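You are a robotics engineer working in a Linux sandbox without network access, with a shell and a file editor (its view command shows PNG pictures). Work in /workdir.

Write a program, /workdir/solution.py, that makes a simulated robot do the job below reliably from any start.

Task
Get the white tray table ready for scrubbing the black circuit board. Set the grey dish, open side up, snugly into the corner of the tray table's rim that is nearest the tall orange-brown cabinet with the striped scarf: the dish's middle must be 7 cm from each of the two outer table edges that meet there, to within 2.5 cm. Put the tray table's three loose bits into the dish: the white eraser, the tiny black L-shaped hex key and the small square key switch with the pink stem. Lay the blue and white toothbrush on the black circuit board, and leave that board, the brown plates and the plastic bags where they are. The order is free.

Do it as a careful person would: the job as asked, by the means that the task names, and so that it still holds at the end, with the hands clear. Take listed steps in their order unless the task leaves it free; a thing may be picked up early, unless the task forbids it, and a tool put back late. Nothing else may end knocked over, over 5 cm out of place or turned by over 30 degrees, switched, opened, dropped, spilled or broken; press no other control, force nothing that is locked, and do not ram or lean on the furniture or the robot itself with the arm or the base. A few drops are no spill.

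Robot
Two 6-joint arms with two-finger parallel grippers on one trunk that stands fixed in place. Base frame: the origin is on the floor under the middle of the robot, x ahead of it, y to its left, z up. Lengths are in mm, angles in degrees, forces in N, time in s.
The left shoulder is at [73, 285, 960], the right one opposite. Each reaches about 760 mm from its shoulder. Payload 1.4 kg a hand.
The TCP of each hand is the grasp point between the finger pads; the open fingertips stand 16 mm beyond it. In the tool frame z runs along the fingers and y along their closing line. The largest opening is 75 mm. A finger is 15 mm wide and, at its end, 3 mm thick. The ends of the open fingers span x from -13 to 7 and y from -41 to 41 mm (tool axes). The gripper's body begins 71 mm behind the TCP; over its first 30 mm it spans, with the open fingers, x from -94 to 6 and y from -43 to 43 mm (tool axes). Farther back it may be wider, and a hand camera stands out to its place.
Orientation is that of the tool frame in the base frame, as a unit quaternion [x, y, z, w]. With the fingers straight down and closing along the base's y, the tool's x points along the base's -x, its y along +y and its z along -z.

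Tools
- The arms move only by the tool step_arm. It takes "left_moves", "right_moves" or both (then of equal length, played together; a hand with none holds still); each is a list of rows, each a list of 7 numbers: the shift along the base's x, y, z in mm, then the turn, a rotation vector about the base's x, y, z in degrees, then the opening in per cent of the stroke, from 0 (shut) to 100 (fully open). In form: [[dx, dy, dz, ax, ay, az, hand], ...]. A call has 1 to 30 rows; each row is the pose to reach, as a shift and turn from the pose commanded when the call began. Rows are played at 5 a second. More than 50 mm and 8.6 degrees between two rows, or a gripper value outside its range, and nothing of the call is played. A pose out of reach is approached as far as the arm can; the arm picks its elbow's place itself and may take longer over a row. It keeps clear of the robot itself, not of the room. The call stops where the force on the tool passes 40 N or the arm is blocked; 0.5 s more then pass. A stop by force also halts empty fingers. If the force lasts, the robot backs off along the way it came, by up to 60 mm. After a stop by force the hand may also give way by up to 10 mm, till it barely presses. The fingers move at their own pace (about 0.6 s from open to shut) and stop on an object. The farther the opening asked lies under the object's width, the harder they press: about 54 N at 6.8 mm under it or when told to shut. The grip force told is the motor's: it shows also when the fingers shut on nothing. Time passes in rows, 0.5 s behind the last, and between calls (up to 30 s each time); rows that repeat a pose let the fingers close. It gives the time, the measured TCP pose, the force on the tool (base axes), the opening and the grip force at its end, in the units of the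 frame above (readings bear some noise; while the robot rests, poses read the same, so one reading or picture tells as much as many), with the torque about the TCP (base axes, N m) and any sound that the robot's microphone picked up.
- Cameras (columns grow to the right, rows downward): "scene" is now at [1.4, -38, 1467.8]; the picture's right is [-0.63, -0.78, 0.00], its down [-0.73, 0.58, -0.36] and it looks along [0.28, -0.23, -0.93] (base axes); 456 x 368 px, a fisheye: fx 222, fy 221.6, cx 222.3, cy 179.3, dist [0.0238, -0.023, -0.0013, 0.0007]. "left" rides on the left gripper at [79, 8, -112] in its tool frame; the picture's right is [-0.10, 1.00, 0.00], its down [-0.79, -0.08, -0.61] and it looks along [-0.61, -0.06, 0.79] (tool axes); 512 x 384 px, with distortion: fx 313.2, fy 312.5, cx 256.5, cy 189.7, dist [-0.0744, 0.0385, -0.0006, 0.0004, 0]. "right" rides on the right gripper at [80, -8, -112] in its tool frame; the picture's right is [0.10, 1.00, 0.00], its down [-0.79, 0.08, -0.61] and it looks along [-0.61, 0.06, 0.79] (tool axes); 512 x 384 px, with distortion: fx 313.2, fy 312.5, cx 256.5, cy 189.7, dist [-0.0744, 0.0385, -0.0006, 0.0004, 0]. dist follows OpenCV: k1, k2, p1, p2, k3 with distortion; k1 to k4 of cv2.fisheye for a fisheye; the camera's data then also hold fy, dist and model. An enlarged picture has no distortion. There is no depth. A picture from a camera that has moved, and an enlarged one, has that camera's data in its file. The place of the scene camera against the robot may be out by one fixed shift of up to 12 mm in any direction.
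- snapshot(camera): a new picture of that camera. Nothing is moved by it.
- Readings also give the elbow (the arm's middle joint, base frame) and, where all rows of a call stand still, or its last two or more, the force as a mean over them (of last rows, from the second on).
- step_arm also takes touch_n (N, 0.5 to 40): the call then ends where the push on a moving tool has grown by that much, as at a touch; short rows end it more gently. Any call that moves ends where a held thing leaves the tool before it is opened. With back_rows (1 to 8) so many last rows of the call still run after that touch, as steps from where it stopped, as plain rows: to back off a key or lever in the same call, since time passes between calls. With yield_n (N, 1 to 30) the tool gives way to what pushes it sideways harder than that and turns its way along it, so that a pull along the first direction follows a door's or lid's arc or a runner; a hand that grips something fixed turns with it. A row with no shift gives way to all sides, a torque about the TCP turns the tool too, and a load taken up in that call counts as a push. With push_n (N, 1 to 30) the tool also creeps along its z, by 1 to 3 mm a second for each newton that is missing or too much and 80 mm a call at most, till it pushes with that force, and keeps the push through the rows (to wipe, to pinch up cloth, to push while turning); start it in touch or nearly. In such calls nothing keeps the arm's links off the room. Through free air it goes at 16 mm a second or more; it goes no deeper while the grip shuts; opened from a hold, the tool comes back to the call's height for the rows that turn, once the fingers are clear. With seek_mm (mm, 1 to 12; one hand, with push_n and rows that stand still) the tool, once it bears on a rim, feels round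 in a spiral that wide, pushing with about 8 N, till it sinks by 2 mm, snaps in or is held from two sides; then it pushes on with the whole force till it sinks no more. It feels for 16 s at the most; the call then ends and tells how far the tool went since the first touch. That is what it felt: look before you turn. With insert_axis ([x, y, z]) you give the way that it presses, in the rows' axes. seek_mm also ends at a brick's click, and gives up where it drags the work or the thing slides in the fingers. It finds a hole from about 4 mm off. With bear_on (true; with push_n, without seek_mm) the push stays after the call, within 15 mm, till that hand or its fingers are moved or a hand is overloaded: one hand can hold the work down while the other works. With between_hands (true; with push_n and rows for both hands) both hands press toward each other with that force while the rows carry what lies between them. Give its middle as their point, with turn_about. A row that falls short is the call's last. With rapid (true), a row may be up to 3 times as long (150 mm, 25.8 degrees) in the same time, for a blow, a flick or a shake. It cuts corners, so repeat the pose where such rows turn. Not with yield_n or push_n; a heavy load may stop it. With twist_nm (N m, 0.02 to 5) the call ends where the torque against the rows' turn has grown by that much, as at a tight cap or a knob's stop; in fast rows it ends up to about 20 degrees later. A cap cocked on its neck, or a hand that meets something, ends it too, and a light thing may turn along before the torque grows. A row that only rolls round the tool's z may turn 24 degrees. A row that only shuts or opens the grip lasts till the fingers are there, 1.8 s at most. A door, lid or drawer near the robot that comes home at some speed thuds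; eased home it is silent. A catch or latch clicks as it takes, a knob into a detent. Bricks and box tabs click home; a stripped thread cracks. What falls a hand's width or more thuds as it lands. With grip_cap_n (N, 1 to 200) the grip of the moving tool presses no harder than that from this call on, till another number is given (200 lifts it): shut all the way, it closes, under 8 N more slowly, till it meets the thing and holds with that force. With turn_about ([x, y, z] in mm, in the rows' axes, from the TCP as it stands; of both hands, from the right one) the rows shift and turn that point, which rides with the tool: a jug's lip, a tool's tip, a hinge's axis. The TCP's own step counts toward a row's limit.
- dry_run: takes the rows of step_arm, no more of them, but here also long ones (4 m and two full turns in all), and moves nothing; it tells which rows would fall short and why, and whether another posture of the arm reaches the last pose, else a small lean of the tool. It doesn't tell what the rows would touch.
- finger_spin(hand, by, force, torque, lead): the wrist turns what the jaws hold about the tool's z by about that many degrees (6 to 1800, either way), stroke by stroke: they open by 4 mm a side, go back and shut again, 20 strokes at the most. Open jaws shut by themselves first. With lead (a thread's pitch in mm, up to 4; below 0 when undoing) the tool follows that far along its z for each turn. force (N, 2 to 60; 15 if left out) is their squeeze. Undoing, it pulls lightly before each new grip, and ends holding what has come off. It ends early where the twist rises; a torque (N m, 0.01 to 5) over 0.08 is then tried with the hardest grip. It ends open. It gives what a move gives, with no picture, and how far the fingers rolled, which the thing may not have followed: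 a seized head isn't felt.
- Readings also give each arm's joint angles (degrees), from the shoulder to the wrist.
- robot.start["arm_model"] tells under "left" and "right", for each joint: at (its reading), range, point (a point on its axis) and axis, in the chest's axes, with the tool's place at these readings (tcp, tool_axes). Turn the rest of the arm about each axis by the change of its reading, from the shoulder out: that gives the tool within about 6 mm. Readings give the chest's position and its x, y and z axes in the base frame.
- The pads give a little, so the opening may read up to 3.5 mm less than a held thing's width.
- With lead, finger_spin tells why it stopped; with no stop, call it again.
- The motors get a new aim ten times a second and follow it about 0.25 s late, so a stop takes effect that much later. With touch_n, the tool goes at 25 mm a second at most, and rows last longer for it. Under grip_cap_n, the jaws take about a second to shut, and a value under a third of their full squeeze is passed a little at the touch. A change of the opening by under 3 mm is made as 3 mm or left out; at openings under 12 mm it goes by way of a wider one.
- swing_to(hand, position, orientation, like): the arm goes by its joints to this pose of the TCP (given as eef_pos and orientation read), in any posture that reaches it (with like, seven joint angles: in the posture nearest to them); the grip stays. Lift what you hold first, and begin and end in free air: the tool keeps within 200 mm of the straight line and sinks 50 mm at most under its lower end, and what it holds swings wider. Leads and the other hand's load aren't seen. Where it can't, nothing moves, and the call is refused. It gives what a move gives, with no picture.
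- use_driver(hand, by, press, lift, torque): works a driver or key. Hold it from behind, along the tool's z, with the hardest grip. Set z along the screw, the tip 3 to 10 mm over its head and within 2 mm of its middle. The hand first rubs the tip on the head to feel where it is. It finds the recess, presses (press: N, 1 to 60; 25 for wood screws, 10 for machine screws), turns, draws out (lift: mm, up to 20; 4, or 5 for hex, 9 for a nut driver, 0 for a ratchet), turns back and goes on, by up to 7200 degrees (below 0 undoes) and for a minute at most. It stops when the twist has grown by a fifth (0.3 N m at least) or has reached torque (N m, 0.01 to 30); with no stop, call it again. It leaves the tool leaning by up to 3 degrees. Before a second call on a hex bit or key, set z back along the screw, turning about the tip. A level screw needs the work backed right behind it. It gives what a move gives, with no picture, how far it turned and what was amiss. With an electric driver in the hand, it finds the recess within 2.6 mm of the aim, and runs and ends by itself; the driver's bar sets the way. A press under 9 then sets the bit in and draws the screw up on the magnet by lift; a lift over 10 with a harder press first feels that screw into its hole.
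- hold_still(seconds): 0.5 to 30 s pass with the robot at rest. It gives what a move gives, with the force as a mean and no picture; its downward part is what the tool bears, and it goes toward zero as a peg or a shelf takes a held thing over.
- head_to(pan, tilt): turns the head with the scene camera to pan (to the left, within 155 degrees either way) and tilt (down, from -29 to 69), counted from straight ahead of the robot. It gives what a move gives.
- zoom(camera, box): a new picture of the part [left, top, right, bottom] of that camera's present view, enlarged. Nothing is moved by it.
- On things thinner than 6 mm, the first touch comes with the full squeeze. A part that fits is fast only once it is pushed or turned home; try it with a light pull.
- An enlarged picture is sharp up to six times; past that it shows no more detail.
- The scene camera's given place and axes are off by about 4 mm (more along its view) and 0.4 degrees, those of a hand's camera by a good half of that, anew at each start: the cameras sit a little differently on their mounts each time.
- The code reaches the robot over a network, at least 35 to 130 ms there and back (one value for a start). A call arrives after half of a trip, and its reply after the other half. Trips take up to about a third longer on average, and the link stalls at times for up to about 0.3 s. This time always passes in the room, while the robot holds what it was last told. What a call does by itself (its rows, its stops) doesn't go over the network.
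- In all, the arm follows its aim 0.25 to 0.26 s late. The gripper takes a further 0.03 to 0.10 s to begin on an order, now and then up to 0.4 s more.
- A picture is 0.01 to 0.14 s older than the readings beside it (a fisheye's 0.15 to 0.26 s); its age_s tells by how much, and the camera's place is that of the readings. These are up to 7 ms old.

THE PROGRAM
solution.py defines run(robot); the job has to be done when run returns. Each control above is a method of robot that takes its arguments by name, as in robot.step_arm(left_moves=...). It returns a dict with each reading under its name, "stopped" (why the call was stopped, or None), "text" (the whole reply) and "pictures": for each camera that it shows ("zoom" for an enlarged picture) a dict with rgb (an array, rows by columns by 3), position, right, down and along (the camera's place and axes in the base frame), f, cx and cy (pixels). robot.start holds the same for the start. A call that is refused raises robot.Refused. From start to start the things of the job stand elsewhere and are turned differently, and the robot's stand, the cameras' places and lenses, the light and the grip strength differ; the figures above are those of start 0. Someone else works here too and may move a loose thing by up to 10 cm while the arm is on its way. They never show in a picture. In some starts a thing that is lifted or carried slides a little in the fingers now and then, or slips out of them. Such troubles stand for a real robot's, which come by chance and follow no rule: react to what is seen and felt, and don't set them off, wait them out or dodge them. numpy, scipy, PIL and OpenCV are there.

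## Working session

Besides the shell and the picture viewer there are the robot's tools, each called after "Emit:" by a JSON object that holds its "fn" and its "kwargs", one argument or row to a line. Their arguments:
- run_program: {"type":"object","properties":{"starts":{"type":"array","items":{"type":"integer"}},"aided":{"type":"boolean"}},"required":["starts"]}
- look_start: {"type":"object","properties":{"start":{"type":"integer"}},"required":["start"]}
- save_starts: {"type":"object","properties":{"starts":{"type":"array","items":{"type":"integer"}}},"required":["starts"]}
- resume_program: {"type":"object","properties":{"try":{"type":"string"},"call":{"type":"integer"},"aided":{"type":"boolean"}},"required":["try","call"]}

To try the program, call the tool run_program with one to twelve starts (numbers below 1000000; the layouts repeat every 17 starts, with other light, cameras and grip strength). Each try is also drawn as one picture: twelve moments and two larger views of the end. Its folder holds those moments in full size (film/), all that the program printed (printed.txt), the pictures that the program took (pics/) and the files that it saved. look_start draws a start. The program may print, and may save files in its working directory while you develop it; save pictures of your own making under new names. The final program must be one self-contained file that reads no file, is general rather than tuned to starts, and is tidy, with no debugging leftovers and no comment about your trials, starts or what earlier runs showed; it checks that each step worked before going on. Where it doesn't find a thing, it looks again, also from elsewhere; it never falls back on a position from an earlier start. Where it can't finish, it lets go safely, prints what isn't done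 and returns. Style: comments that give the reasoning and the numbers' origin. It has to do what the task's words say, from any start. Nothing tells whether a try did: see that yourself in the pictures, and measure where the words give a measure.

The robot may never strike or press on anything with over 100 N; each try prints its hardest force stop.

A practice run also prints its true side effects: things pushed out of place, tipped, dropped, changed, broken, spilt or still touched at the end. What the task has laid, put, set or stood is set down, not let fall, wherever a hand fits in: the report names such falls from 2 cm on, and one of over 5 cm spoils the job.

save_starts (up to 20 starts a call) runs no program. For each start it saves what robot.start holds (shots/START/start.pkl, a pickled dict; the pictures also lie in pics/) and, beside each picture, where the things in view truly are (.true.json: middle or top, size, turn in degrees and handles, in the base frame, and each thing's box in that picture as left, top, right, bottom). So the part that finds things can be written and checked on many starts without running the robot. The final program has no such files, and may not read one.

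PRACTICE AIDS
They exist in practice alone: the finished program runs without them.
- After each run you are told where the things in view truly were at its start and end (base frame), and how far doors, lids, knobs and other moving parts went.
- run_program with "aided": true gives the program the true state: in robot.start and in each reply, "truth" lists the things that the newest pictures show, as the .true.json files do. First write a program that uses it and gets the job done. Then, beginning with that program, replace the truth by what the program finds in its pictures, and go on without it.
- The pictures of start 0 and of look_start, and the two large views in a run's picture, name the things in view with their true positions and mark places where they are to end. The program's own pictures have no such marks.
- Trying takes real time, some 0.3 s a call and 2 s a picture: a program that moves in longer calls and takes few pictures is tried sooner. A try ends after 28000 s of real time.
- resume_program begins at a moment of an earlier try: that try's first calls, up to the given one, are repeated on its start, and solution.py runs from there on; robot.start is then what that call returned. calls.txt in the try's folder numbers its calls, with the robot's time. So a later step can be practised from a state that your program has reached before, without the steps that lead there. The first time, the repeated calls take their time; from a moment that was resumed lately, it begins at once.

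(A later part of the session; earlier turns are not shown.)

```bash
cd /workdir; cat src/p5_arm.py
```

```text
# ----------------------------------------------------------------- the arm

DOWN = turn([0, 180, 0])  # fingers straight down, closing along y, the camera on the -x side
TIP = 16  # from the TCP to the fingertips
STROKE = 75
# By how many degrees each joint trails its command while it turns, shoulder first: the
# difference of command and reading in free air.
FRICTION = np.array([0.17, 0.72, 0.3, 0.2, 0.25, 0.3])


class Setback(Exception):
    """A step went wrong; the job goes on from a new look at the tray."""


def tips_at(place, yaw=0.0, lean=0.0):
    """The tool's pose with its fingertips at a place. Lean tips the wrist toward the camera."""
    rotation = turn([0, 0, yaw]) @ turn([0, -lean, 0]) @ DOWN
    return frame(rotation, np.asarray(place, float) - TIP * rotation[:, 2])


def tips_of(pose):
    return apply(pose, [0, 0, TIP])


def yaw_of(pose):
    return np.degrees(np.arctan2(-pose[0, 1], pose[1, 1]))


def at_height(pose, height):
    """The pose shifted up or down till its fingertips are that high."""
    return frame(place=(0, 0, height - tips_of(pose)[2])) @ pose


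def reading(reply, side="right"):
    return frame(Rotation.from_quat(reply[side + "_orientation"]).as_matrix(), reply[side + "_eef_pos"])


def length_of(change):
    """How long a move is, in millimetres. A degree counts as 5, much as in the limits of a row."""
    return max(np.linalg.norm(change[:3]), 5 * np.linalg.norm(change[3:]))


def rows(change, opening, speed, first=np.zeros(6)):
    """A straight move for step_arm at up to 150 mm/s, with a first change that is made as fast
    as the rows' limits then allow. The last row is repeated, so that the arm comes to rest."""
    ramp = int(np.clip(np.ceil(length_of(first) / 12), 1, 29))
    count = int(np.clip(np.ceil(5 * length_of(change) / speed), ramp, 29))
    return [[*(first * min(k / ramp, 1) + change * min(k / count, 1)), 100 * opening / STROKE]
            for k in range(1, count + 2)]


class Hand:
    """The right hand, moved in the tray's frame by where it truly is."""

    def __init__(self, robot, tray, reply):
        self.robot, self.reply, self.from_base = robot, reply, np.linalg.inv(tray)
        start = robot.start
        model = start["arm_model"]["right"]
        chest = frame(np.transpose(start["chest axes"]), start["chest position"])
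        self.calibration = Calibration(model, self.from_base @ chest)
        self.given_mount = np.linalg.inv(reading(start)) @ Camera(start["pictures"]["right"]).pose
        self.mount = self.given_mount
        self.shoulder = apply(self.from_base @ chest, [*model["point"][0][:2], 0])
        self.wrist = apply(np.linalg.inv(reading(start)) @ chest, model["point"][4])  # in the tool's frame
        self.aim = self.from_base @ PARKED["right"]  # the commanded pose
        self.opening = STROKE  # the commanded one

    @property
    def angles(self):
        return self.reply["right_joint angles"]

    @property
    def read(self):
        return self.from_base @ reading(self.reply)

    @property
    def pose(self):
        return self.calibration.corrected(self.angles, self.read)

    @property
    def height(self):
        return tips_of(self.pose)[2]

    @property
    def holds(self):
        """Empty fingers shut to 0; the thinnest thing, the hex key, reads over 2 mm."""
        return self.opening == 0 and self.reply["right_opening"] > 0.9

    def reaches(self, wrists, yaws):
        """Whether the arm gets its wrist to these points with the tool at these yaws."""
        x, y, z = (wrists - self.shoulder).T
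        # Upper arm and forearm come to 516 mm and begin 20 mm out; the last joint turns 118 degrees.
        stretch = np.hypot(np.hypot(x, y) - 20, z)
        return (stretch < 488) & (np.abs(wrapped(np.degrees(np.arctan2(y, x)) - yaws)) < 100)

    def snapshot(self):
        """A picture, and the tool's reading at the moment that it was taken."""
        picture = self.robot.snapshot(camera="right")["pictures"]["right"]
        camera = hand_camera(picture, self.mount, self.reply["right_opening"])
        return camera, self.from_base @ camera.pose @ np.linalg.inv(self.given_mount)

    def look(self, place, radius):
        """What its camera shows round a place."""
        camera, tool = self.snapshot()
        camera = camera.at(self.calibration.corrected(self.angles, tool) @ self.mount)
        return TopView([camera], place[:2] - radius, place[:2] + radius, 0.5)

    def _play(self, change, speed, first=np.zeros(6)):
        def in_base(shift):
            return (np.reshape(shift, (2, 3)) @ self.from_base[:3, :3]).ravel()

        moves = rows(in_base(change), self.opening, speed, in_base(first))
        self.reply = self.robot.step_arm(right_moves=moves)
        self.aim = self.read if self.reply["stopped"] else nudged(self.aim, change + first)
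        if self.reply["stopped"]:
            raise Setback(self.reply["stopped"])

    def shift(self, change, speed, press=False):
        """Move by that much. A joint only starts once its command leads it by its friction, so
        that lead is given first; else the tool would stray by 10 mm where joints turn back.
        To press, a greater lead is kept, and so the push grows from step to step."""
        jacobian = self.calibration.effects(self.angles, self.read)[:, :6]
        lead, turns = np.linalg.solve(jacobian, np.c_[difference(self.aim, self.read), change]).T
        way = np.sign(turns) * (np.abs(turns) > 0.05)
        wanted = np.where(way != 0, way * np.maximum(FRICTION, way * lead * press), lead)
        self._play(np.asarray(change, float), speed, jacobian @ (wanted - lead))

    def let_go(self, opening):
        """Open the fingers. First they stop pressing, or they would drag what is under them."""
        try:
            self._play(difference(self.read, self.aim), 50)
            self.shift([0, 0, 1.5, 0, 0, 0], 10)
        finally:
            self.grip(opening)

    def move(self, goal, speed=100, within=2.0, tries=3):
        """Go straight to a pose, and on by what is left till it is within so many millimetres."""
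        for _ in range(tries):
            left = difference(goal, self.pose)
            if max(np.linalg.norm(left[:3]), 1.5 * np.linalg.norm(left[3:])) < within:
                break
            self.shift(left, speed)

    def rise(self, height):
        if self.height < height:
            self.move(at_height(self.pose, height), 50, within=4)

    def touch_down(self, goal):
        """Feel the way down to a goal at which something bears the hand or its load, and tell
        how far above the goal that was. Steps of 3 mm at 8 mm/s leave a push of 2 to 4 N."""
        floor, stuck = tips_of(goal)[2], 0
        while self.height > floor - 10:
            before = self.height
            change = difference(at_height(goal, before - 3), self.pose)
            # In the air it also steers toward the goal; in touch it only goes down, so as not to drag.
            share = [0, 0, 1, 0, 0, 0] if stuck else [0.7, 0.7, 1, 0.5, 0.5, 0.5]
            self.shift(change * share, 10, press=True)
            stuck = stuck + 1 if before - self.height < 0.9 else 0
            # Friction may hold the arm for a step, too; a stop that comes early must last.
            if stuck >= (1 if self.height < floor + 2 else 2 if self.height < floor + 5 else 3):
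                return self.height - floor
        raise Setback("nothing is felt under the hand")

    def grip(self, opening):
        """Open or shut the fingers, and tell the opening that they come to."""
        self.opening = opening
        self._play(np.zeros(6), 1)
        return self.reply["right_opening"]
```

```bash
cd /workdir; cat src/p7_job.py
```

```text
# ----------------------------------------------------------------- the job

# Each hand drawn back in front of its shoulder, where it hides nothing of the tray from the head.
PARKED = {"left": frame(DOWN, (280, 260, 960)), "right": frame(DOWN, (280, -335, 1000))}
HEAD_VIEWS = ((0, 55), (-30, 55), (30, 55), (-80, 45), (80, 45))  # pan and tilt
ATTEMPTS = 8  # for each thing
# The dish goes last: a bit may lie in the corner, and setting bits down shifts it a little.
ORDER = (*BITS, BRUSH, DISH)


class Job:
    def __init__(self, robot):
        self.robot = robot
        self.readings = robot.start  # the newest ones, till the hand takes over
        self.overview = self.gaze = self.tray = self.corner = self.hand = self.survey = None
        self.withdrawn = self.calibrated = False
        self.expected = {}  # where each thing was last seen or set down
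        self.missed = {name: [] for name in ORDER}  # where the hand's camera didn't find it
        self.tried = {name: [] for name in ORDER}  # the hand's poses at both ends of each attempt

    # --- looking

    def prepare(self):
        """Get ready for the work; after a setback, go on with what is still missing."""
        if not self.withdrawn:
            self.withdraw()
        if self.hand is None:
            self.find_corner()
            self.hand = Hand(self.robot, self.tray, self.readings)
        if not self.calibrated:
            self.look()
            self.calibrate()

    def withdraw(self):
        """Draw both arms back from wherever they start."""
        left, right = (rows(difference(PARKED[side], reading(self.readings, side)), STROKE, 120)
                       for side in ("left", "right"))
        self.readings = self.robot.step_arm(left_moves=left + left[-1:] * (len(right) - len(left)),
                                            right_moves=right + right[-1:] * (len(left) - len(right)))
        if self.readings["stopped"]:
            raise Setback(self.readings["stopped"])
        self.withdrawn = True

    def find_corner(self):
        """Turn the head till it has seen the tray and the cabinet, and leave it facing the tray."""
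        for pan, tilt in HEAD_VIEWS:
            self.robot.head_to(pan=pan, tilt=tilt)
            picture = self.robot.snapshot(camera="scene")["pictures"]["scene"]
            if self.tray is None:
                self.tray, self.overview, self.gaze = find_tray(picture), Camera(picture), (pan, tilt)
            cabinet = None if self.tray is None else find_cabinet(picture, self.tray, self.overview)
            if cabinet is not None:
                self.corner = np.sign(cabinet)
                if self.gaze != (pan, tilt):
                    self.robot.head_to(pan=self.gaze[0], tilt=self.gaze[1])
                return
        raise Setback("the tray table or the cabinet is not to be seen")

    def look(self):
        """Park the hand and survey the tray, in four enlarged quarters of about 0.6 mm a pixel."""
        self.park()
        for _ in range(3):
            cameras = []
            for x, y in lattice((-1, 1), (-1, 1)):
                quarter = lattice((-10, TRAY.half[0] + 30), (-10, TRAY.half[1] + 25), (0, 15)) * [x, y, 1]
                pixels = self.overview.project(apply(self.tray, quarter))
                pixels = pixels.clip(0, self.overview.free.shape[::-1])
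                box = np.r_[np.floor(pixels.min(0)), np.ceil(pixels.max(0))].tolist()
                camera = Camera(self.robot.zoom(camera="scene", box=box)["pictures"]["zoom"])
                cameras.append(camera.at(np.linalg.inv(self.tray) @ camera.pose))
            cameras = fit_to_edges(cameras)
            if cameras:
                self.survey = Survey(cameras, self.expected, self.survey)
                return
        raise Setback("the tray's edges don't show clearly")

    def search(self):
        """Look with the hand's camera for what the head doesn't see, as behind a side of the dish."""
        hand, things = self.hand, self.survey.things
        # The camera looks down from 80 mm behind the fingers, here from the near and the right side.
        grid = lattice(range(-180, 121, 75), range(-140, 141, 70), (0, 80))
        views = [tips_at([x, y, 70], yaw) for x, y, yaw in grid]
        views = [pose for pose in views if hand.reaches(apply(pose, hand.wrist), yaw_of(pose))]
        for name in FORMS:
            # Nearest to its last place first; from the side goes first, as the head looks from the front.
            last = self.expected.get(name, np.zeros(4))
            views.sort(key=lambda pose: np.linalg.norm(tips_of(pose)[:2] - last[:2]) - yaw_of(pose) / 2)
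            for pose in views[:16]:
                if name in things:
                    break
                hand.move(pose, 150, tries=1)
                self.survey.search(name, hand.look(tips_of(pose), 100), self.expected.get(name))
        self.expected.update({name: thing.spot for name, thing in things.items()})

    def calibrate(self):
        """Show the hand's camera the board from several postures that span those of the work."""
        hand = self.hand
        if not self.survey.board.any():
            raise Setback("the circuit board is not to be seen")
        board = np.r_[self.survey.places[self.survey.board].mean(0), 0]
        landmarks, shots = Landmarks(self.survey), []
        # Fingertips from the board's middle, yaw and lean; the first, high view takes in the most.
        for x, y, z, yaw, lean in ((-100, -140, 140, 0, 0), (-40, -110, 90, -50, 0), (30, -60, 70, 10, 20),
                                   (-30, -150, 70, 75, 0), (-110, -90, 60, 20, 10)):
            hand.move(tips_at(board + [x, y, z], yaw, lean), 150, tries=1)
            shots.append((hand.angles, *hand.snapshot()))
        shift = mount_error([camera for _, camera, _ in shots], hand.given_mount)
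        hand.mount = frame(place=shift) @ hand.given_mount
        fitted = [hand.calibration.learn(angles, tool, hand.mount, camera, landmarks)
                  for angles, camera, tool in shots]
        if sum(fitted) < 3:
            raise Setback("the hand's camera doesn't agree with the head's")
        self.calibrated = True

    def see_again(self, thing):
        """The thing as the hand's camera shows it, if it still lies where the head saw it."""
        view = self.hand.look(thing.spot, thing.length + 45)
        seen = thing.find(view, lambda places: np.full(len(places), thing.spot[2]),
                          thing.spot, thing.length / 4 + 12, whole=False)
        if seen:
            twist = wrapped(seen.spot[3] - thing.spot[3], thing.period)
            seen.spot[3] = thing.spot[3] + twist
            # The two cameras agree to about 3 mm; three times that is a move.
            if np.linalg.norm(seen.spot[:2] - thing.spot[:2]) < 9 and abs(twist) < 25:
                return seen
        # Either it has been moved, or it is hidden from here. It is the latter if it was missed
        # before, and the next survey has put it in the very same place.
        if any(np.linalg.norm(spot[:2] - thing.spot[:2]) < 3 for spot in self.missed[thing.name]):
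            return thing
        self.missed[thing.name].append(thing.spot)
        raise Setback("it is not seen where it was")

    # --- what is wanted

    def is_done(self, name):
        """Whether the newest survey shows the thing where it belongs."""
        things = self.survey.things if self.survey else {}
        if name not in things:
            return False
        spot = things[name].spot
        if name == BRUSH:  # its middle half lies well inside the board's edge
            return bearing(self.survey, spot)[0, 2:-2].min() > 5
        if name == DISH:
            # Snug: within 5 mm of touching both rims, which is well inside the 25 mm that are allowed.
            left = goals_in_corner(self.corner)[:, :4] - spot
            return ((np.abs(left[:, :2]).max(1) < 5) & (np.abs(wrapped(left[:, 3])) < 4)).any()
        # A bit must not lean on the dish's side, either.
        return self.survey.in_dish(name) and things[DISH].beyond(placed(spot, things[name].body)).max() < -1

    def plan(self, name):
        """How to bring the thing where it belongs; None if there is no way at present."""
        things = self.survey.things
        if name not in things or (name in BITS and DISH not in things) or not self.survey.board.any():
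            return None
        if name == DISH:
            goals = goals_in_corner(self.corner)
            goals = goals[[way_is_clear(self.survey, goal) for goal in goals]]
        else:
            goals = goals_on_board(self.survey) if name == BRUSH else goals_in_dish(things[DISH])
        if not len(goals):
            return None
        return make_plan(self.hand, self.survey, things[name], goals, self.tried[name])

    # --- moving things

    def park(self):
        """Take the empty hand straight up, then out of the head's view."""
        hand = self.hand
        if hand is None:  # it has not been over the tray yet
            return
        hand.rise(HOVER)
        hand.opening = STROKE
        way = difference(hand.from_base @ PARKED["right"], hand.read)
        if np.abs(way).max() > 20:
            hand.shift(way, 150)

    def pick(self, thing, plan):
        """Grasp a thing, and return the tool's pose in its frame."""
        hand = self.hand
        hand.move(at_height(thing.pose @ plan.hold, HOVER), 150, within=5, tries=2)
        thing = self.see_again(thing)
        grasp = thing.pose @ plan.hold
        hand.opening = plan.opening
        # It feels its way from above anything that a finger might meet. Heights are known to about
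        # 3 mm, so a stop at twice that is not the ground.
        clear = self.survey.tallest(tips_of(grasp), plan.opening / 2 + 15) + 7
        hand.move(at_height(grasp, clear), 60, within=1.5)
        if hand.touch_down(grasp) > 6:
            raise Setback("a finger came down on something")
        width = hand.grip(0)
        # It may read less, since the pads give and a thing may lie on edge. If it reads more,
        # something else is caught, too, such as the dish's side.
        if not hand.holds or not plan.width / 3 < width < plan.width + 1.2:
            hand.let_go(plan.opening)
            raise Setback(f"the fingers shut to {width:.0f} mm")
        # The fingers bring the thing to their middle, but leave it where it lies along their width.
        hold = plan.hold.copy()
        along = hold[:3, :3] @ [0, 1, 0]
        left = (np.linalg.inv(thing.pose) @ hand.pose)[:3, 3] - hold[:3, 3]
        hold[:2, 3] += (left - along * (left @ along))[:2]
        return hold

    def carry(self, goal, height):
        """Lift, and go level to above the goal in short legs, so that the height stays right."""
        hand = self.hand
        hand.rise(height)
        goal = at_height(goal, height)
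        left = difference(goal, hand.pose)
        legs = int(np.ceil(max(np.linalg.norm(left[:3]) / 60, np.linalg.norm(left[3:]) / 35)))
        for leg in range(legs - 1, 0, -1):
            hand.move(nudged(goal, -left * leg / legs), 80, tries=1)
        hand.move(goal, 80)
        if not hand.holds:
            raise Setback("the hand is empty")

    def transfer(self, thing, plan):
        """Pick a thing up and set it down at its goal. The hand is empty afterwards in any case."""
        hand, name = self.hand, thing.name
        hold = self.pick(thing, plan)
        origin, goal = hand.pose, flat(plan.goal) @ hold
        height = max(CARRY, self.survey.tallest(thing.spot, np.inf) + 10)
        if name == DISH:  # pinched by one side it may sag, so it is only just lifted
            height = Dish.floor + 8
        try:
            if name == DISH:  # it comes down short of the rim, and slides home
                goal = frame(place=(*(-6 * self.corner), 0)) @ goal
            self.carry(goal, height)
            if hand.touch_down(goal) > 7:
                raise Setback("it came down on something")
            if name == DISH:
                hand.shift(np.r_[12 * self.corner, 0, 0, 0, 0], 10)
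                moved = flat(plan.goal) @ np.linalg.inv(thing.pose)
                for bit in filter(self.survey.in_dish, BITS):  # they have come along
                    self.expected[bit] = apply(moved, self.expected[bit][:3])
            self.expected[name] = plan.goal
        except Setback:
            self.expected[name] = np.r_[tips_of(hand.pose), 0]
            hand.grip(0)
            if hand.holds:  # the place that it came from is known to be free
                self.carry(origin, height)
                hand.touch_down(origin)
                self.expected[name] = thing.spot
            raise
        finally:
            hand.let_go(release(plan))

    def work(self):
        """Look, move the first thing that isn't right, and look again, till all is done."""
        self.prepare()
        while True:
            self.look()
            self.search()
            for name in ORDER:
                plan = not self.is_done(name) and len(self.tried[name]) < 2 * ATTEMPTS and self.plan(name)
                if plan:
                    break
            else:
                return
            thing = self.survey.things[name]
            self.tried[name] += [thing.pose @ plan.hold, flat(plan.goal) @ plan.hold]
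            try:
                self.transfer(thing, plan)
            except Setback as setback:
                print(f"Setback with the {name}: {setback}.")


def run(robot):
    job = Job(robot)
    for step in (job.work, job.park):
        for _ in range(3):  # the hand is empty whenever trouble gets this far
            try:
                step()
                break
            except (Setback, robot.Refused) as trouble:
                print(f"Interrupted: {trouble}.")
    left = [name for name in ORDER if not job.is_done(name)]
    print(f"Not done, or not seen to be: {', '.join(left)}." if left else "All is in its place.")
```

```bash
cd /workdir; cat src/p3_head.py src/p4_calibration.py src/p6_plan.py
```

```text
# ----------------------------------------------------------------- the head's camera

def find_tray(picture):
    """The tray's pose in the base frame (origin in the middle of its top), or None."""
    level = frame(place=(0, 0, TRAY.top))
    camera = Camera(picture)
    view = TopView([camera.at(np.linalg.inv(level) @ camera.pose)], (0, -900), (1300, 700), 5)
    tray = TRAY.find(view, lambda places: np.zeros(len(places)), whole=False)
    return tray and level @ flat([*tray.spot[:3], wrapped(tray.spot[3], 180)])


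def find_cabinet(picture, tray, overview):
    """Roughly where the orange-brown cabinet stands, in the tray's frame, or None. Its colour
    is judged against the tray's white in the overview."""
    top = lattice(range(-240, 240, 10), range(-180, 180, 10), [0])
    white = np.percentile(overview.sample(apply(tray, top))[0], 70, axis=0)
    # A tall cabinet cuts a level 200 mm above the tray; each place on that level is looked up.
    places = lattice(np.arange(-1200, 1200, 10), np.arange(-1200, 1200, 10), [200])
    colours, shown = Camera(picture).sample(apply(tray, places))
    red, green, blue = np.log((colours + 3) / white).T
    # Its red is over twice its green; the desk's light wood comes to a third more at most.
    orange = shown & (red - green > 0.6) & (green - blue > 0.2) & (red > -1.5)
    return np.median(places[orange, :2], 0) if orange.sum() > 60 else None


def fit_to_edges(cameras):
    """Correct the pose that the cameras share by the tray's outline. None if it doesn't fit."""
    given = pose = cameras[0].pose
    # The tilt is given to about 0.3 degrees; the rest also carries the rough search's error.
    trust = np.diag(np.array([50, 50, 50, 0.3, 0.3, 5]) ** -2.0)
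    for reach in (22, 8, 4, 3):
        points, normals = TRAY.edges(pose[:3, 3])
        offsets = np.arange(-reach, reach + 0.01, 0.25)
        slopes, misses = [], []
        for camera in cameras:
            colours, shown = camera.at(pose).sample(points[:, None] + normals[:, None] * offsets[:, None])
            inner, outer = colours[:, :-6, 2], colours[:, 6:, 2]
            fall = (inner - outer) / np.sqrt(inner + outer + 20)
            misses.append(-offsets[3:-3][fall.argmax(1)][shown.all(1)])
            slopes.append(np.c_[normals, np.radians(np.cross(points - pose[:3, 3], normals))][shown.all(1)])
        slopes, misses, change = np.vstack(slopes), np.hstack(misses), np.zeros(6)
        for narrowing in 2.0 ** np.arange(8):  # points that disagree count less and less
            weight = 0.1 / (1 + ((misses - slopes @ change) / max(0.6, reach / narrowing)) ** 2)
            change = np.linalg.solve(slopes.T @ (slopes * weight[:, None]) + trust,
                                     slopes.T @ (weight * misses) - trust @ difference(pose, given))
        pose = nudged(pose, change)
    if (np.abs(misses - slopes @ change) < 1).sum() < 0.6 * len(points):
        return None
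    return [camera.at(pose) for camera in cameras]


class Survey:
    """What the head sees on the tray while both arms are out of the way."""

    def __init__(self, cameras, expected, earlier):
        self.view = TopView(cameras, -TRAY.half, TRAY.half, 0.6)
        self.places = self.view.ground[..., :2]
        self.rim = (np.abs(self.places) > TRAY.half - TRAY.rim_width).any(-1)
        self.board = self._board()
        # The brush comes to hide a part of the board, so its earlier outline is kept while it fits.
        if earlier and (self.board & ~self.grown(earlier.board, 3)).sum() < 0.03 * self.board.sum():
            self.board = earlier.board
        self.bags = earlier.bags if earlier else np.zeros_like(self.rim)
        self.things = {}
        for name in FORMS:
            self.search(name, self.view, expected.get(name))
            if name == BRUSH and not earlier:  # with the two large things known, the rest are bags
                self.bags = self._bags()
        for form in TOPPLED:
            found = form.name not in self.things and form.find(self.view, self._open_ground)
            if found:
                self.things[form.name] = found

    def search(self, name, view, expected):
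        """Look for a thing all over a view, and with more care where it is expected."""
        found = [form.find(view, lambda places: self.support(name, places), near, whole=name in BITS)
                 for form in FORMS[name] for near in ([None] if expected is None else [None, expected])]
        if any(found):
            self.things[name] = max(filter(None, found), key=lambda thing: thing.match)

    def _board(self):
        """The largest black patch, with its pads and a brush that lies on it filled in."""
        step = self.view.step
        black = ((self.view.layer("light", 1) < -1.3) & ~self.rim).astype(np.uint8)
        black = cv2.morphologyEx(black, cv2.MORPH_OPEN, disc(2.5 / step))
        black = cv2.morphologyEx(black, cv2.MORPH_CLOSE, disc(11 / step))
        count, labels, stats, _ = cv2.connectedComponentsWithStats(black)
        areas = stats[1:, cv2.CC_STAT_AREA] * step ** 2
        if count < 2 or areas.max() < 6000:  # half of the board's area, in square millimetres
            return np.zeros_like(self.rim)
        return labels == 1 + areas.argmax()

    def _bags(self):
        """The bags' contents: patches of red or deep grey that are far larger than any bit."""
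        step = self.view.step
        marks = (self.view.layer("light", 1) < -0.7) | (self.view.layer("pink", 1) > 0.3)
        marks &= ~self.covered(14) & ~self.grown(self.board, 10) & ~self.grown(self.rim, 8)
        marks = cv2.morphologyEx(marks.astype(np.uint8), cv2.MORPH_CLOSE, disc(6 / step))
        bags = np.zeros_like(marks)
        for outline in cv2.findContours(marks, cv2.RETR_EXTERNAL, cv2.CHAIN_APPROX_SIMPLE)[0]:
            if cv2.contourArea(outline) * step ** 2 > 1200:
                cv2.fillConvexPoly(bags, cv2.convexHull(outline), 1)
        return self.grown(bags > 0, 6)

    def _open_ground(self, places):
        """The support for a plain lump: none where it might be the edge of something else."""
        crowded = self.read(self.grown(self.board, 14), places, BOARD_TOP) > 0.5
        for thing in self.things.values():
            crowded |= np.abs(thing.beyond(places)) < 5
        return np.where(crowded, np.nan, self.support(None, places))

    def grown(self, mask, millimetres):
        return cv2.distanceTransform((~mask).astype(np.uint8), cv2.DIST_L2, 5) * self.view.step <= millimetres

    def covered(self, margin):
        """Where the loose things are, with a margin."""
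        mask = np.zeros_like(self.rim)
        for thing in self.things.values():
            mask |= thing.beyond(self.places) < margin
        return mask

    def in_dish(self, name):
        """Inside, a bit's middle lies at least 5 mm within the dish's outline; outside, at most 1."""
        dish, bit = self.things.get(DISH), self.things.get(name)
        return bool(dish and bit) and dish.beyond(apply(bit.pose, bit.body.mean(0))) < -3

    def tallest(self, place, radius):
        """The height of the highest loose thing that comes within a radius of a place."""
        near = [thing for thing in self.things.values() if thing.beyond(place) < radius]
        return max((thing.spot[2] + thing.height for thing in near), default=0)

    def read(self, image, places, height):
        """A map's values at places, where what it shows has that height."""
        points = np.concatenate([places[..., :2], np.full_like(places[..., :1], height)], -1)
        return lookup(image.astype(np.float32), self.view.pixels(points))

    def support(self, name, places):
        """The height at which the named thing would rest at each place; NaN where it can't be."""
        heights = np.where(self.read(self.board, places, BOARD_TOP) > 0.5, BOARD_TOP, 0.0)
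        heights[(np.abs(places) > TRAY.half - TRAY.rim_width).any(1)] = np.nan
        heights[self.read(self.bags, places, BOARD_TOP) > 0.5] = np.nan  # one holds a spare switch
        for other, thing in self.things.items():
            if other != name:
                heights[thing.beyond(places) < 0] = Dish.floor if other == DISH else np.nan
        return heights


# ----------------------------------------------------------------- where the hand truly is

def hand_camera(picture, mount, opening):
    """A picture of the right hand's camera, less its own fingers and the gripper's body."""
    camera = Camera(picture)
    camera.free[288:] = 0
    # A finger's corners in the tool's frame, with 2 mm to spare; y counts from its pad.
    finger = np.r_[lattice((-9, 7), (-2, 5), [18]), lattice((-30, 7), (-2, 12), [-12]),
                   lattice((-55, 7), (-2, 30), [-58])] + [0, opening / 2, 0]
    for side in (1, -1):
        pixels = camera.at(mount).project(finger * [1, side, 1])
        cv2.fillConvexPoly(camera.free, cv2.convexHull(pixels.round().astype(np.int32)), 0)
    return camera


def mount_error(cameras, mount):
    """How far the camera sits from its given place on the hand, told by the open fingertips."""
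    # The fingers are the only thing that is dark in all the pictures.
    greys = [camera.rgb.mean(2) for camera in cameras]
    grey = blurred(np.max([grey / np.percentile(grey, 80) for grey in greys], 0), 0.7)
    camera, slopes, misses = cameras[0].at(mount), [], []
    for tip in ([4.7, 39.4, 15], [4.7, -39.4, 15]):  # their corners on the camera's side
        pixel = camera.project(tip)
        left, top = np.round(pixel).astype(int) - 25
        patch = grey[top:top + 60, left:left + 50]
        dark = patch < np.percentile(patch, [5, 70]).mean()
        _, labels, stats, _ = cv2.connectedComponentsWithStats(dark.astype(np.uint8))
        rows, columns = np.nonzero(labels == 1 + stats[1:, cv2.CC_STAT_AREA].argmax())
        end = rows < rows.min() + 4
        misses.extend([left + columns[end].mean(), top + rows[end].mean()] - pixel)
        slopes.extend((camera.project(tip - np.eye(3)) - pixel).T)
    slopes, misses = np.array(slopes), np.array(misses)
    # Pixels are good to 0.5, the given place to 2.5 mm. A fit that leaves over 3 pixels is false.
    shift = np.linalg.solve(slopes.T @ slopes + np.eye(3) * (0.5 / 2.5) ** 2, slopes.T @ misses)
    return shift if np.abs(misses - slopes @ shift).max() < 3 and np.linalg.norm(shift) < 10 else np.zeros(3)


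class Landmarks:
    """The fixed pattern on the tray as the head saw it, to tell where the hand's camera is."""

    def __init__(self, survey):
        view, every = survey.view, (slice(None, None, 2),) * 2
        heights = BOARD_TOP * survey.grown(survey.board, 8) + 4.0 * survey.bags
        heights = blurred(heights.astype(np.float32), 3)[every][..., None]
        self.points = view.ground[every] + (view.eye - view.ground[every]) * heights / view.eye[2]
        self.step = 2 * view.step
        self.light = view.layer("light", 0.5)[every]
        # Loose things may be moved, and the rim and the bags look different from every side.
        self.fixed = ~(survey.covered(14) | survey.grown(survey.rim, 6))[every]
        self.weight = np.where(survey.grown(survey.bags, 10), 0.15, 1.0)[every]

    def _compare(self, camera, fine, coarse, stride=1):
        """Both pictures' detail between two sizes, and where it may be compared."""
        points = self.points[::stride, ::stride]
        colours, shown = camera.sample(points)
        steep = np.linalg.norm(points - camera.eye, axis=-1) < 3 * camera.eye[2]
        both = (shown & steep & self.fixed[::stride, ::stride]).astype(np.float32)
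        size = self.step * stride
        seen, known = (blurred(image, fine / size, both) - blurred(image, coarse / size, both)
                       for image in (np.log(colours + 8).mean(2), self.light[::stride, ::stride]))
        return seen, known, cv2.erode(both, np.ones((3, 3))) > 0

    @staticmethod
    def _likeness(seen, known, both):
        seen, known = seen[both], known[both]
        return seen @ known / np.sqrt((seen @ seen) * (known @ known) + 1e-6) if both.sum() > 200 else 0.0

    def locate(self, camera, doubt):
        """The change of the camera's pose that fits best and its covariance, given that of the
        present pose (doubt); None where the pictures don't agree."""
        spread = np.sqrt(np.diag(doubt)[3:] + np.diag(doubt)[:3].mean() / 16)  # 4 mm look like a degree
        steps = np.minimum(spread.round(), 4)
        turns = lattice([0], [0], [0], *(2 * np.arange(-n, n + 1) for n in steps))
        change = max(turns, key=lambda trial: self._likeness(
            *self._compare(camera.at(nudged(camera.pose, trial)), 3, 12, 4)))
        trust = np.linalg.inv(doubt)
        for fine, coarse, stride in [(4, 12, 2)] * 5 + [(2, 6, 1)] * 4 + [(1.2, 3.5, 1)] * 5:
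            moved = camera.at(nudged(camera.pose, change))
            seen, known, both = self._compare(moved, fine, coarse, stride)
            if both.sum() < 200:
                return None
            seen *= np.linalg.norm(known[both]) / (np.linalg.norm(seen[both]) + 1e-6)
            # Gauss-Newton: how the brightness at each point changes with the camera's pose.
            slope = np.stack(np.gradient((seen + known) / 2, self.step * stride), -1)[both]
            rays = self.points[::stride, ::stride][both] - moved.eye
            slope = np.c_[slope, -(slope * rays[:, :2]).sum(1) / rays[:, 2]]
            slope = np.c_[slope, np.radians(np.cross(rays, slope))]
            miss = (seen - known)[both]
            weight = 20 * stride ** 2 * self.weight[::stride, ::stride][both] / (1 + (miss / 0.08) ** 2)
            weight *= (150 / np.linalg.norm(rays, axis=1)) ** 2  # far points are blurred
            knowledge = slope.T @ (slope * weight[:, None])
            change = change + np.linalg.solve(knowledge + trust, slope.T @ (weight * miss) - trust @ change)
        likeness = self._likeness(seen, known, both)
        return (change, np.linalg.inv(knowledge + trust)) if likeness > 0.5 else None


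class Calibration:
    """How the right hand's true pose differs from its reading: a Kalman filter on an offset of
    each joint, a shift and a turn of the whole arm, and a shift within the hand."""

    def __init__(self, model, chest):
        self.model, self.rest, self.chest = model, np.array(model["at"]), chest
        self.errors = np.zeros(15)
        # The joints' share adds up to the 2 to 6 degrees that the readings are said to be off; the
        # shift of the whole takes up the error of the head's camera, by which the tray was found.
        self.doubt = np.diag(np.r_[[1.5, 2, 2, 4, 2, 2], [15] * 3, [0.7] * 3, [3] * 3] ** 2.0)

    def effects(self, angles, pose):
        """What each of the errors does to a pose that rides on the hand (6 x 15). The first six
        columns are the arm's Jacobian."""
        link, place, columns = self.chest, pose[:3, 3], []
        for axis, point, angle in zip(self.model["axis"], self.model["point"], angles - self.rest):
            if np.any(axis):  # one of the seven listed joints is a dummy
                line = link[:3, :3] @ axis
                columns.append(np.r_[np.radians(np.cross(line, place - apply(link, point))), line])
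                spin = turn(np.multiply(axis, angle))
                link = link @ frame(spin, point - spin @ point)
        columns += [np.r_[axis, 0, 0, 0] for axis in np.eye(3)]
        columns += [np.r_[np.radians(np.cross(axis, place)), axis] for axis in np.eye(3)]
        columns += [np.r_[axis, 0, 0, 0] for axis in link[:3, :3].T]
        return np.array(columns).T

    def corrected(self, angles, pose):
        return nudged(pose, self.effects(angles, pose) @ self.errors)

    def learn(self, angles, tool, mount, camera, landmarks):
        """Take in one picture, made with the tool at that reading. Tells whether it fitted."""
        effects = self.effects(angles, tool @ mount)
        # Play in the joints leaves about 1 mm and 0.3 degrees that no offset explains.
        doubt = effects @ self.doubt @ effects.T + np.diag([1, 1, 1, 0.3, 0.3, 0.3]) ** 2
        fit = landmarks.locate(camera.at(self.corrected(angles, tool) @ mount), doubt)
        if fit is not None:
            gain = self.doubt @ effects.T @ np.linalg.inv(doubt)
            self.errors = self.errors + gain @ fit[0]
            self.doubt = self.doubt - gain @ (doubt - fit[1]) @ gain.T
        return fit is not None


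# ----------------------------------------------------------------- planning

HOVER = 50  # of the fingertips, for a look at a thing and for moves with an empty hand
CARRY = 31  # with a load: clears the dish's side by 13 mm

# The tool's pose in the thing's frame as the fingers come down, their opening then, the width
# that they are to shut on, and the spot that the thing goes to.
Plan = namedtuple("Plan", "hold opening width goal")


def finger(pad):
    """Points on the end of the finger whose pad is at that y of the tool: a wedge, 12 by 3 mm at its tip."""
    points = [[x, y, TIP - up] for up in (0, 7, 14, 21)
              for x in np.linspace(-7 - 0.65 * up, 5, 4) for y in (0, 3 + 0.14 * up)]
    return np.array(points) * [1, np.sign(pad), 1] + [0, pad, 0]


class Room:
    """How far points are from whatever rises above a floor, the named things left out."""

    def __init__(self, survey, without, floor):
        self.low = np.r_[-TRAY.half - 30, floor]
        xs, ys = (np.arange(low, -low, 2) for low in self.low[:2])
        places = lattice(xs, ys).reshape(len(xs), len(ys), 2)
        rim = (np.abs(places) > TRAY.half - TRAY.rim_width).any(-1) & (RIM not in without)
        heights = np.where(rim, TRAY.rim_height, 0.0)
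        # The plates stand out 4 mm round the board; the bags' contents are about as high.
        heights[survey.read(survey.grown(survey.board, 4) | survey.bags, places, BOARD_TOP) > 0.5] = BOARD_TOP
        for name, thing in survey.things.items():
            if name not in without:
                beyond = thing.beyond(places)
                solid = (beyond < 0.5) & ((beyond > -Dish.wall - 0.5) | (name != DISH))
                heights[solid] = np.maximum(heights[solid], thing.spot[2] + thing.height)
        free = (floor + np.arange(0, 32, 2) > heights[..., None]) | (heights[..., None] <= floor + 1)
        self.field = ndimage.distance_transform_edt(free, sampling=2) - 1

    def around(self, points):
        """The least room at a set of points, or at each of several sets."""
        cells = np.moveaxis((points - self.low) / 2, -1, 0)
        return ndimage.map_coordinates(self.field, cells, order=1, mode="nearest").min(-1)


def best_gap(room, pose, pad):
    """How far to open one finger beyond a face at y = pad, and its room to both sides then."""
    best = (3.0, -1.0)
    if room.around(apply(pose, finger(pad))) <= 0:  # it would shut on something else as well
        return best
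    for gap in (3, 4, 5, 6.5, 8, 10):
        ease = min(gap, room.around(apply(pose, finger(pad + np.sign(pad) * gap))))
        if ease < best[1]:
            break
        best = (gap, ease)
    return best


def staleness(tried, tips, yaws):
    """What a hand's place and yaw lose for being like the poses of attempts that came to nothing."""
    return sum(3 * np.exp(-np.sum((tips - tips_of(pose))[..., :2] ** 2, -1) / 15 ** 2)
               * np.cos(np.radians(yaws - yaw_of(pose))) ** 2 for pose in tried)


def ways_to_grasp(hand, thing, room, tried):
    """All grasps in reach as (worth, plan without a goal), the best first. Worth is in
    millimetres of room for the fingers; beyond 7, more room is of no use."""
    ways = []
    for grip in thing.grips:
        # A lean lengthens the reach; the fingertips then touch with a corner, 5 mm from their middle.
        for flip, lean in lattice((0, 180), (0, 8, 16, 24, 32, 40)):
            place = apply(thing.pose, grip.place) + [0, 0, 5 * np.sin(np.radians(lean))]
            pose = tips_at(place, thing.spot[3] + grip.angle + flip, lean)
            if hand.reaches(apply(at_height(pose, CARRY), hand.wrist), yaw_of(pose)):
                left, ease = best_gap(room, pose, grip.width / 2)
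                right, other = best_gap(room, pose, -grip.width / 2)
                hold = np.linalg.inv(thing.pose) @ pose @ frame(place=(0, (left - right) / 2, 0))
                if min(ease, other) > 0.5:
                    worth = min(ease, other, 7) - grip.cost - lean / 16 - abs(yaw_of(pose)) / 100
                    worth -= staleness(tried, place, yaw_of(pose))
                    ways.append((worth, Plan(hold, grip.width + left + right, grip.width, None)))
    return sorted(ways, key=lambda way: -way[0])


def make_plan(hand, survey, thing, goals, tried):
    """The best way to bring a thing to one of the goals, or None. Goals are spots; a fifth
    column says what each is worth."""
    goal_room = Room(survey, [thing.name], goals[0, 2])
    if thing.name in BITS:  # apart from each other and from the dish's sides, where it is pinched
        outline = sides(thing.length, thing.width, 0, 0, 5)[0]
        ease = goal_room.around(placed(goals[:, :4], outline))
        goals = np.c_[goals[:, :4], goals[:, 4] + np.minimum(ease, 13) / 2][ease > 2]
    spots, values = goals[:, :4], goals[:, 4]
    best, best_worth = None, -np.inf
    for worth, plan in ways_to_grasp(hand, thing, Room(survey, [thing.name], thing.spot[2]), tried):
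        if not len(spots) or worth + values.max() + 6 < best_worth:
            break
        fingers = apply(plan.hold, np.r_[finger(release(plan) / 2), finger(-release(plan) / 2)])
        ease = goal_room.around(placed(spots, fingers))
        yaws = wrapped(spots[:, 3] + yaw_of(plan.hold))
        swing = np.abs(yaws - yaw_of(thing.pose @ plan.hold))
        carried = apply(plan.hold, [[0, 0, TIP], hand.wrist]) + [0, 0, CARRY]
        tips, wrists = np.swapaxes(placed(spots, carried), 0, 1)
        total = worth + values + np.minimum(ease, 6) - swing / 40 - staleness(tried, tips, yaws)
        total[~hand.reaches(wrists, yaws) | (ease < 1) | (swing > 150)] = -np.inf
        if total.max() > best_worth:
            best, best_worth = plan._replace(goal=spots[total.argmax()]), total.max()
    return best


def release(plan):
    """The opening for letting go."""
    return plan.width + 12


def goals_in_dish(dish):
    """Spots on the dish's bottom. Those toward its sides leave more room for the next bit."""
    local = lattice(np.arange(-40, 41, 5), np.arange(-30, 31, 5), [Dish.floor], np.arange(0, 360, 15))
    return np.c_[apply(dish.pose, local[:, :3]), local[:, 3] + dish.spot[3], np.hypot(*local[:, :2].T) / 15]


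def bearing(survey, spots):
    """How far inside the board's edge each of 9 points along a brush at the spots would lie."""
    inside = cv2.distanceTransform(survey.board.astype(np.uint8), cv2.DIST_L2, 5) * survey.view.step
    return survey.read(inside, placed(spots, lattice(np.linspace(-72, 72, 9), [0], [0])), BOARD_TOP)


def goals_on_board(survey):
    """Spots along the board, worth the more the better it bears the brush."""
    (x, y), size, angle = cv2.minAreaRect(survey.places[survey.board].astype(np.float32))
    board = flat([x, y, 0, angle if size[0] > size[1] else angle + 90])
    local = lattice(np.arange(-24, 25, 4), np.arange(-32, 33, 4), [BOARD_TOP], (0, 180))
    spots = np.c_[apply(board, local[:, :3]), local[:, 3] + yaw_of(board)]
    inside = bearing(survey, spots)
    return np.c_[spots, inside.clip(0, 20).mean(1)][inside[:, 2:-2].min(1) > 10]


def way_is_clear(survey, goal):
    """Whether the dish can go straight to a goal without being lifted over anything."""
    spot = survey.things[DISH].spot
    way = np.r_[goal[:3] - spot[:3], wrapped(goal[3] - spot[3], Dish.period)]
    # Its outline is drawn in, since it may start out touching something. What lies in it goes along.
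    outline = sides(Dish.length - 10, Dish.width - 10, 0, 0, 5)[0]
    room = Room(survey, [RIM, DISH, *filter(survey.in_dish, BITS)], 0)
    return room.around(placed(spot + np.linspace(0, way, 30), outline)).min() > 0


def goals_in_corner(corner):
    """The dish against both rims, long side either way: 74.5 and 64.5 mm from the outer edges."""
    goals = []
    for yaw in (0, 90, 180, 270):
        size = np.array([Dish.length, Dish.width])[::-1 if yaw % 180 else 1]
        goals.append([*(corner * (TRAY.half - TRAY.rim_width - size / 2)), 0, yaw, 0])
    return np.array(goals)
```

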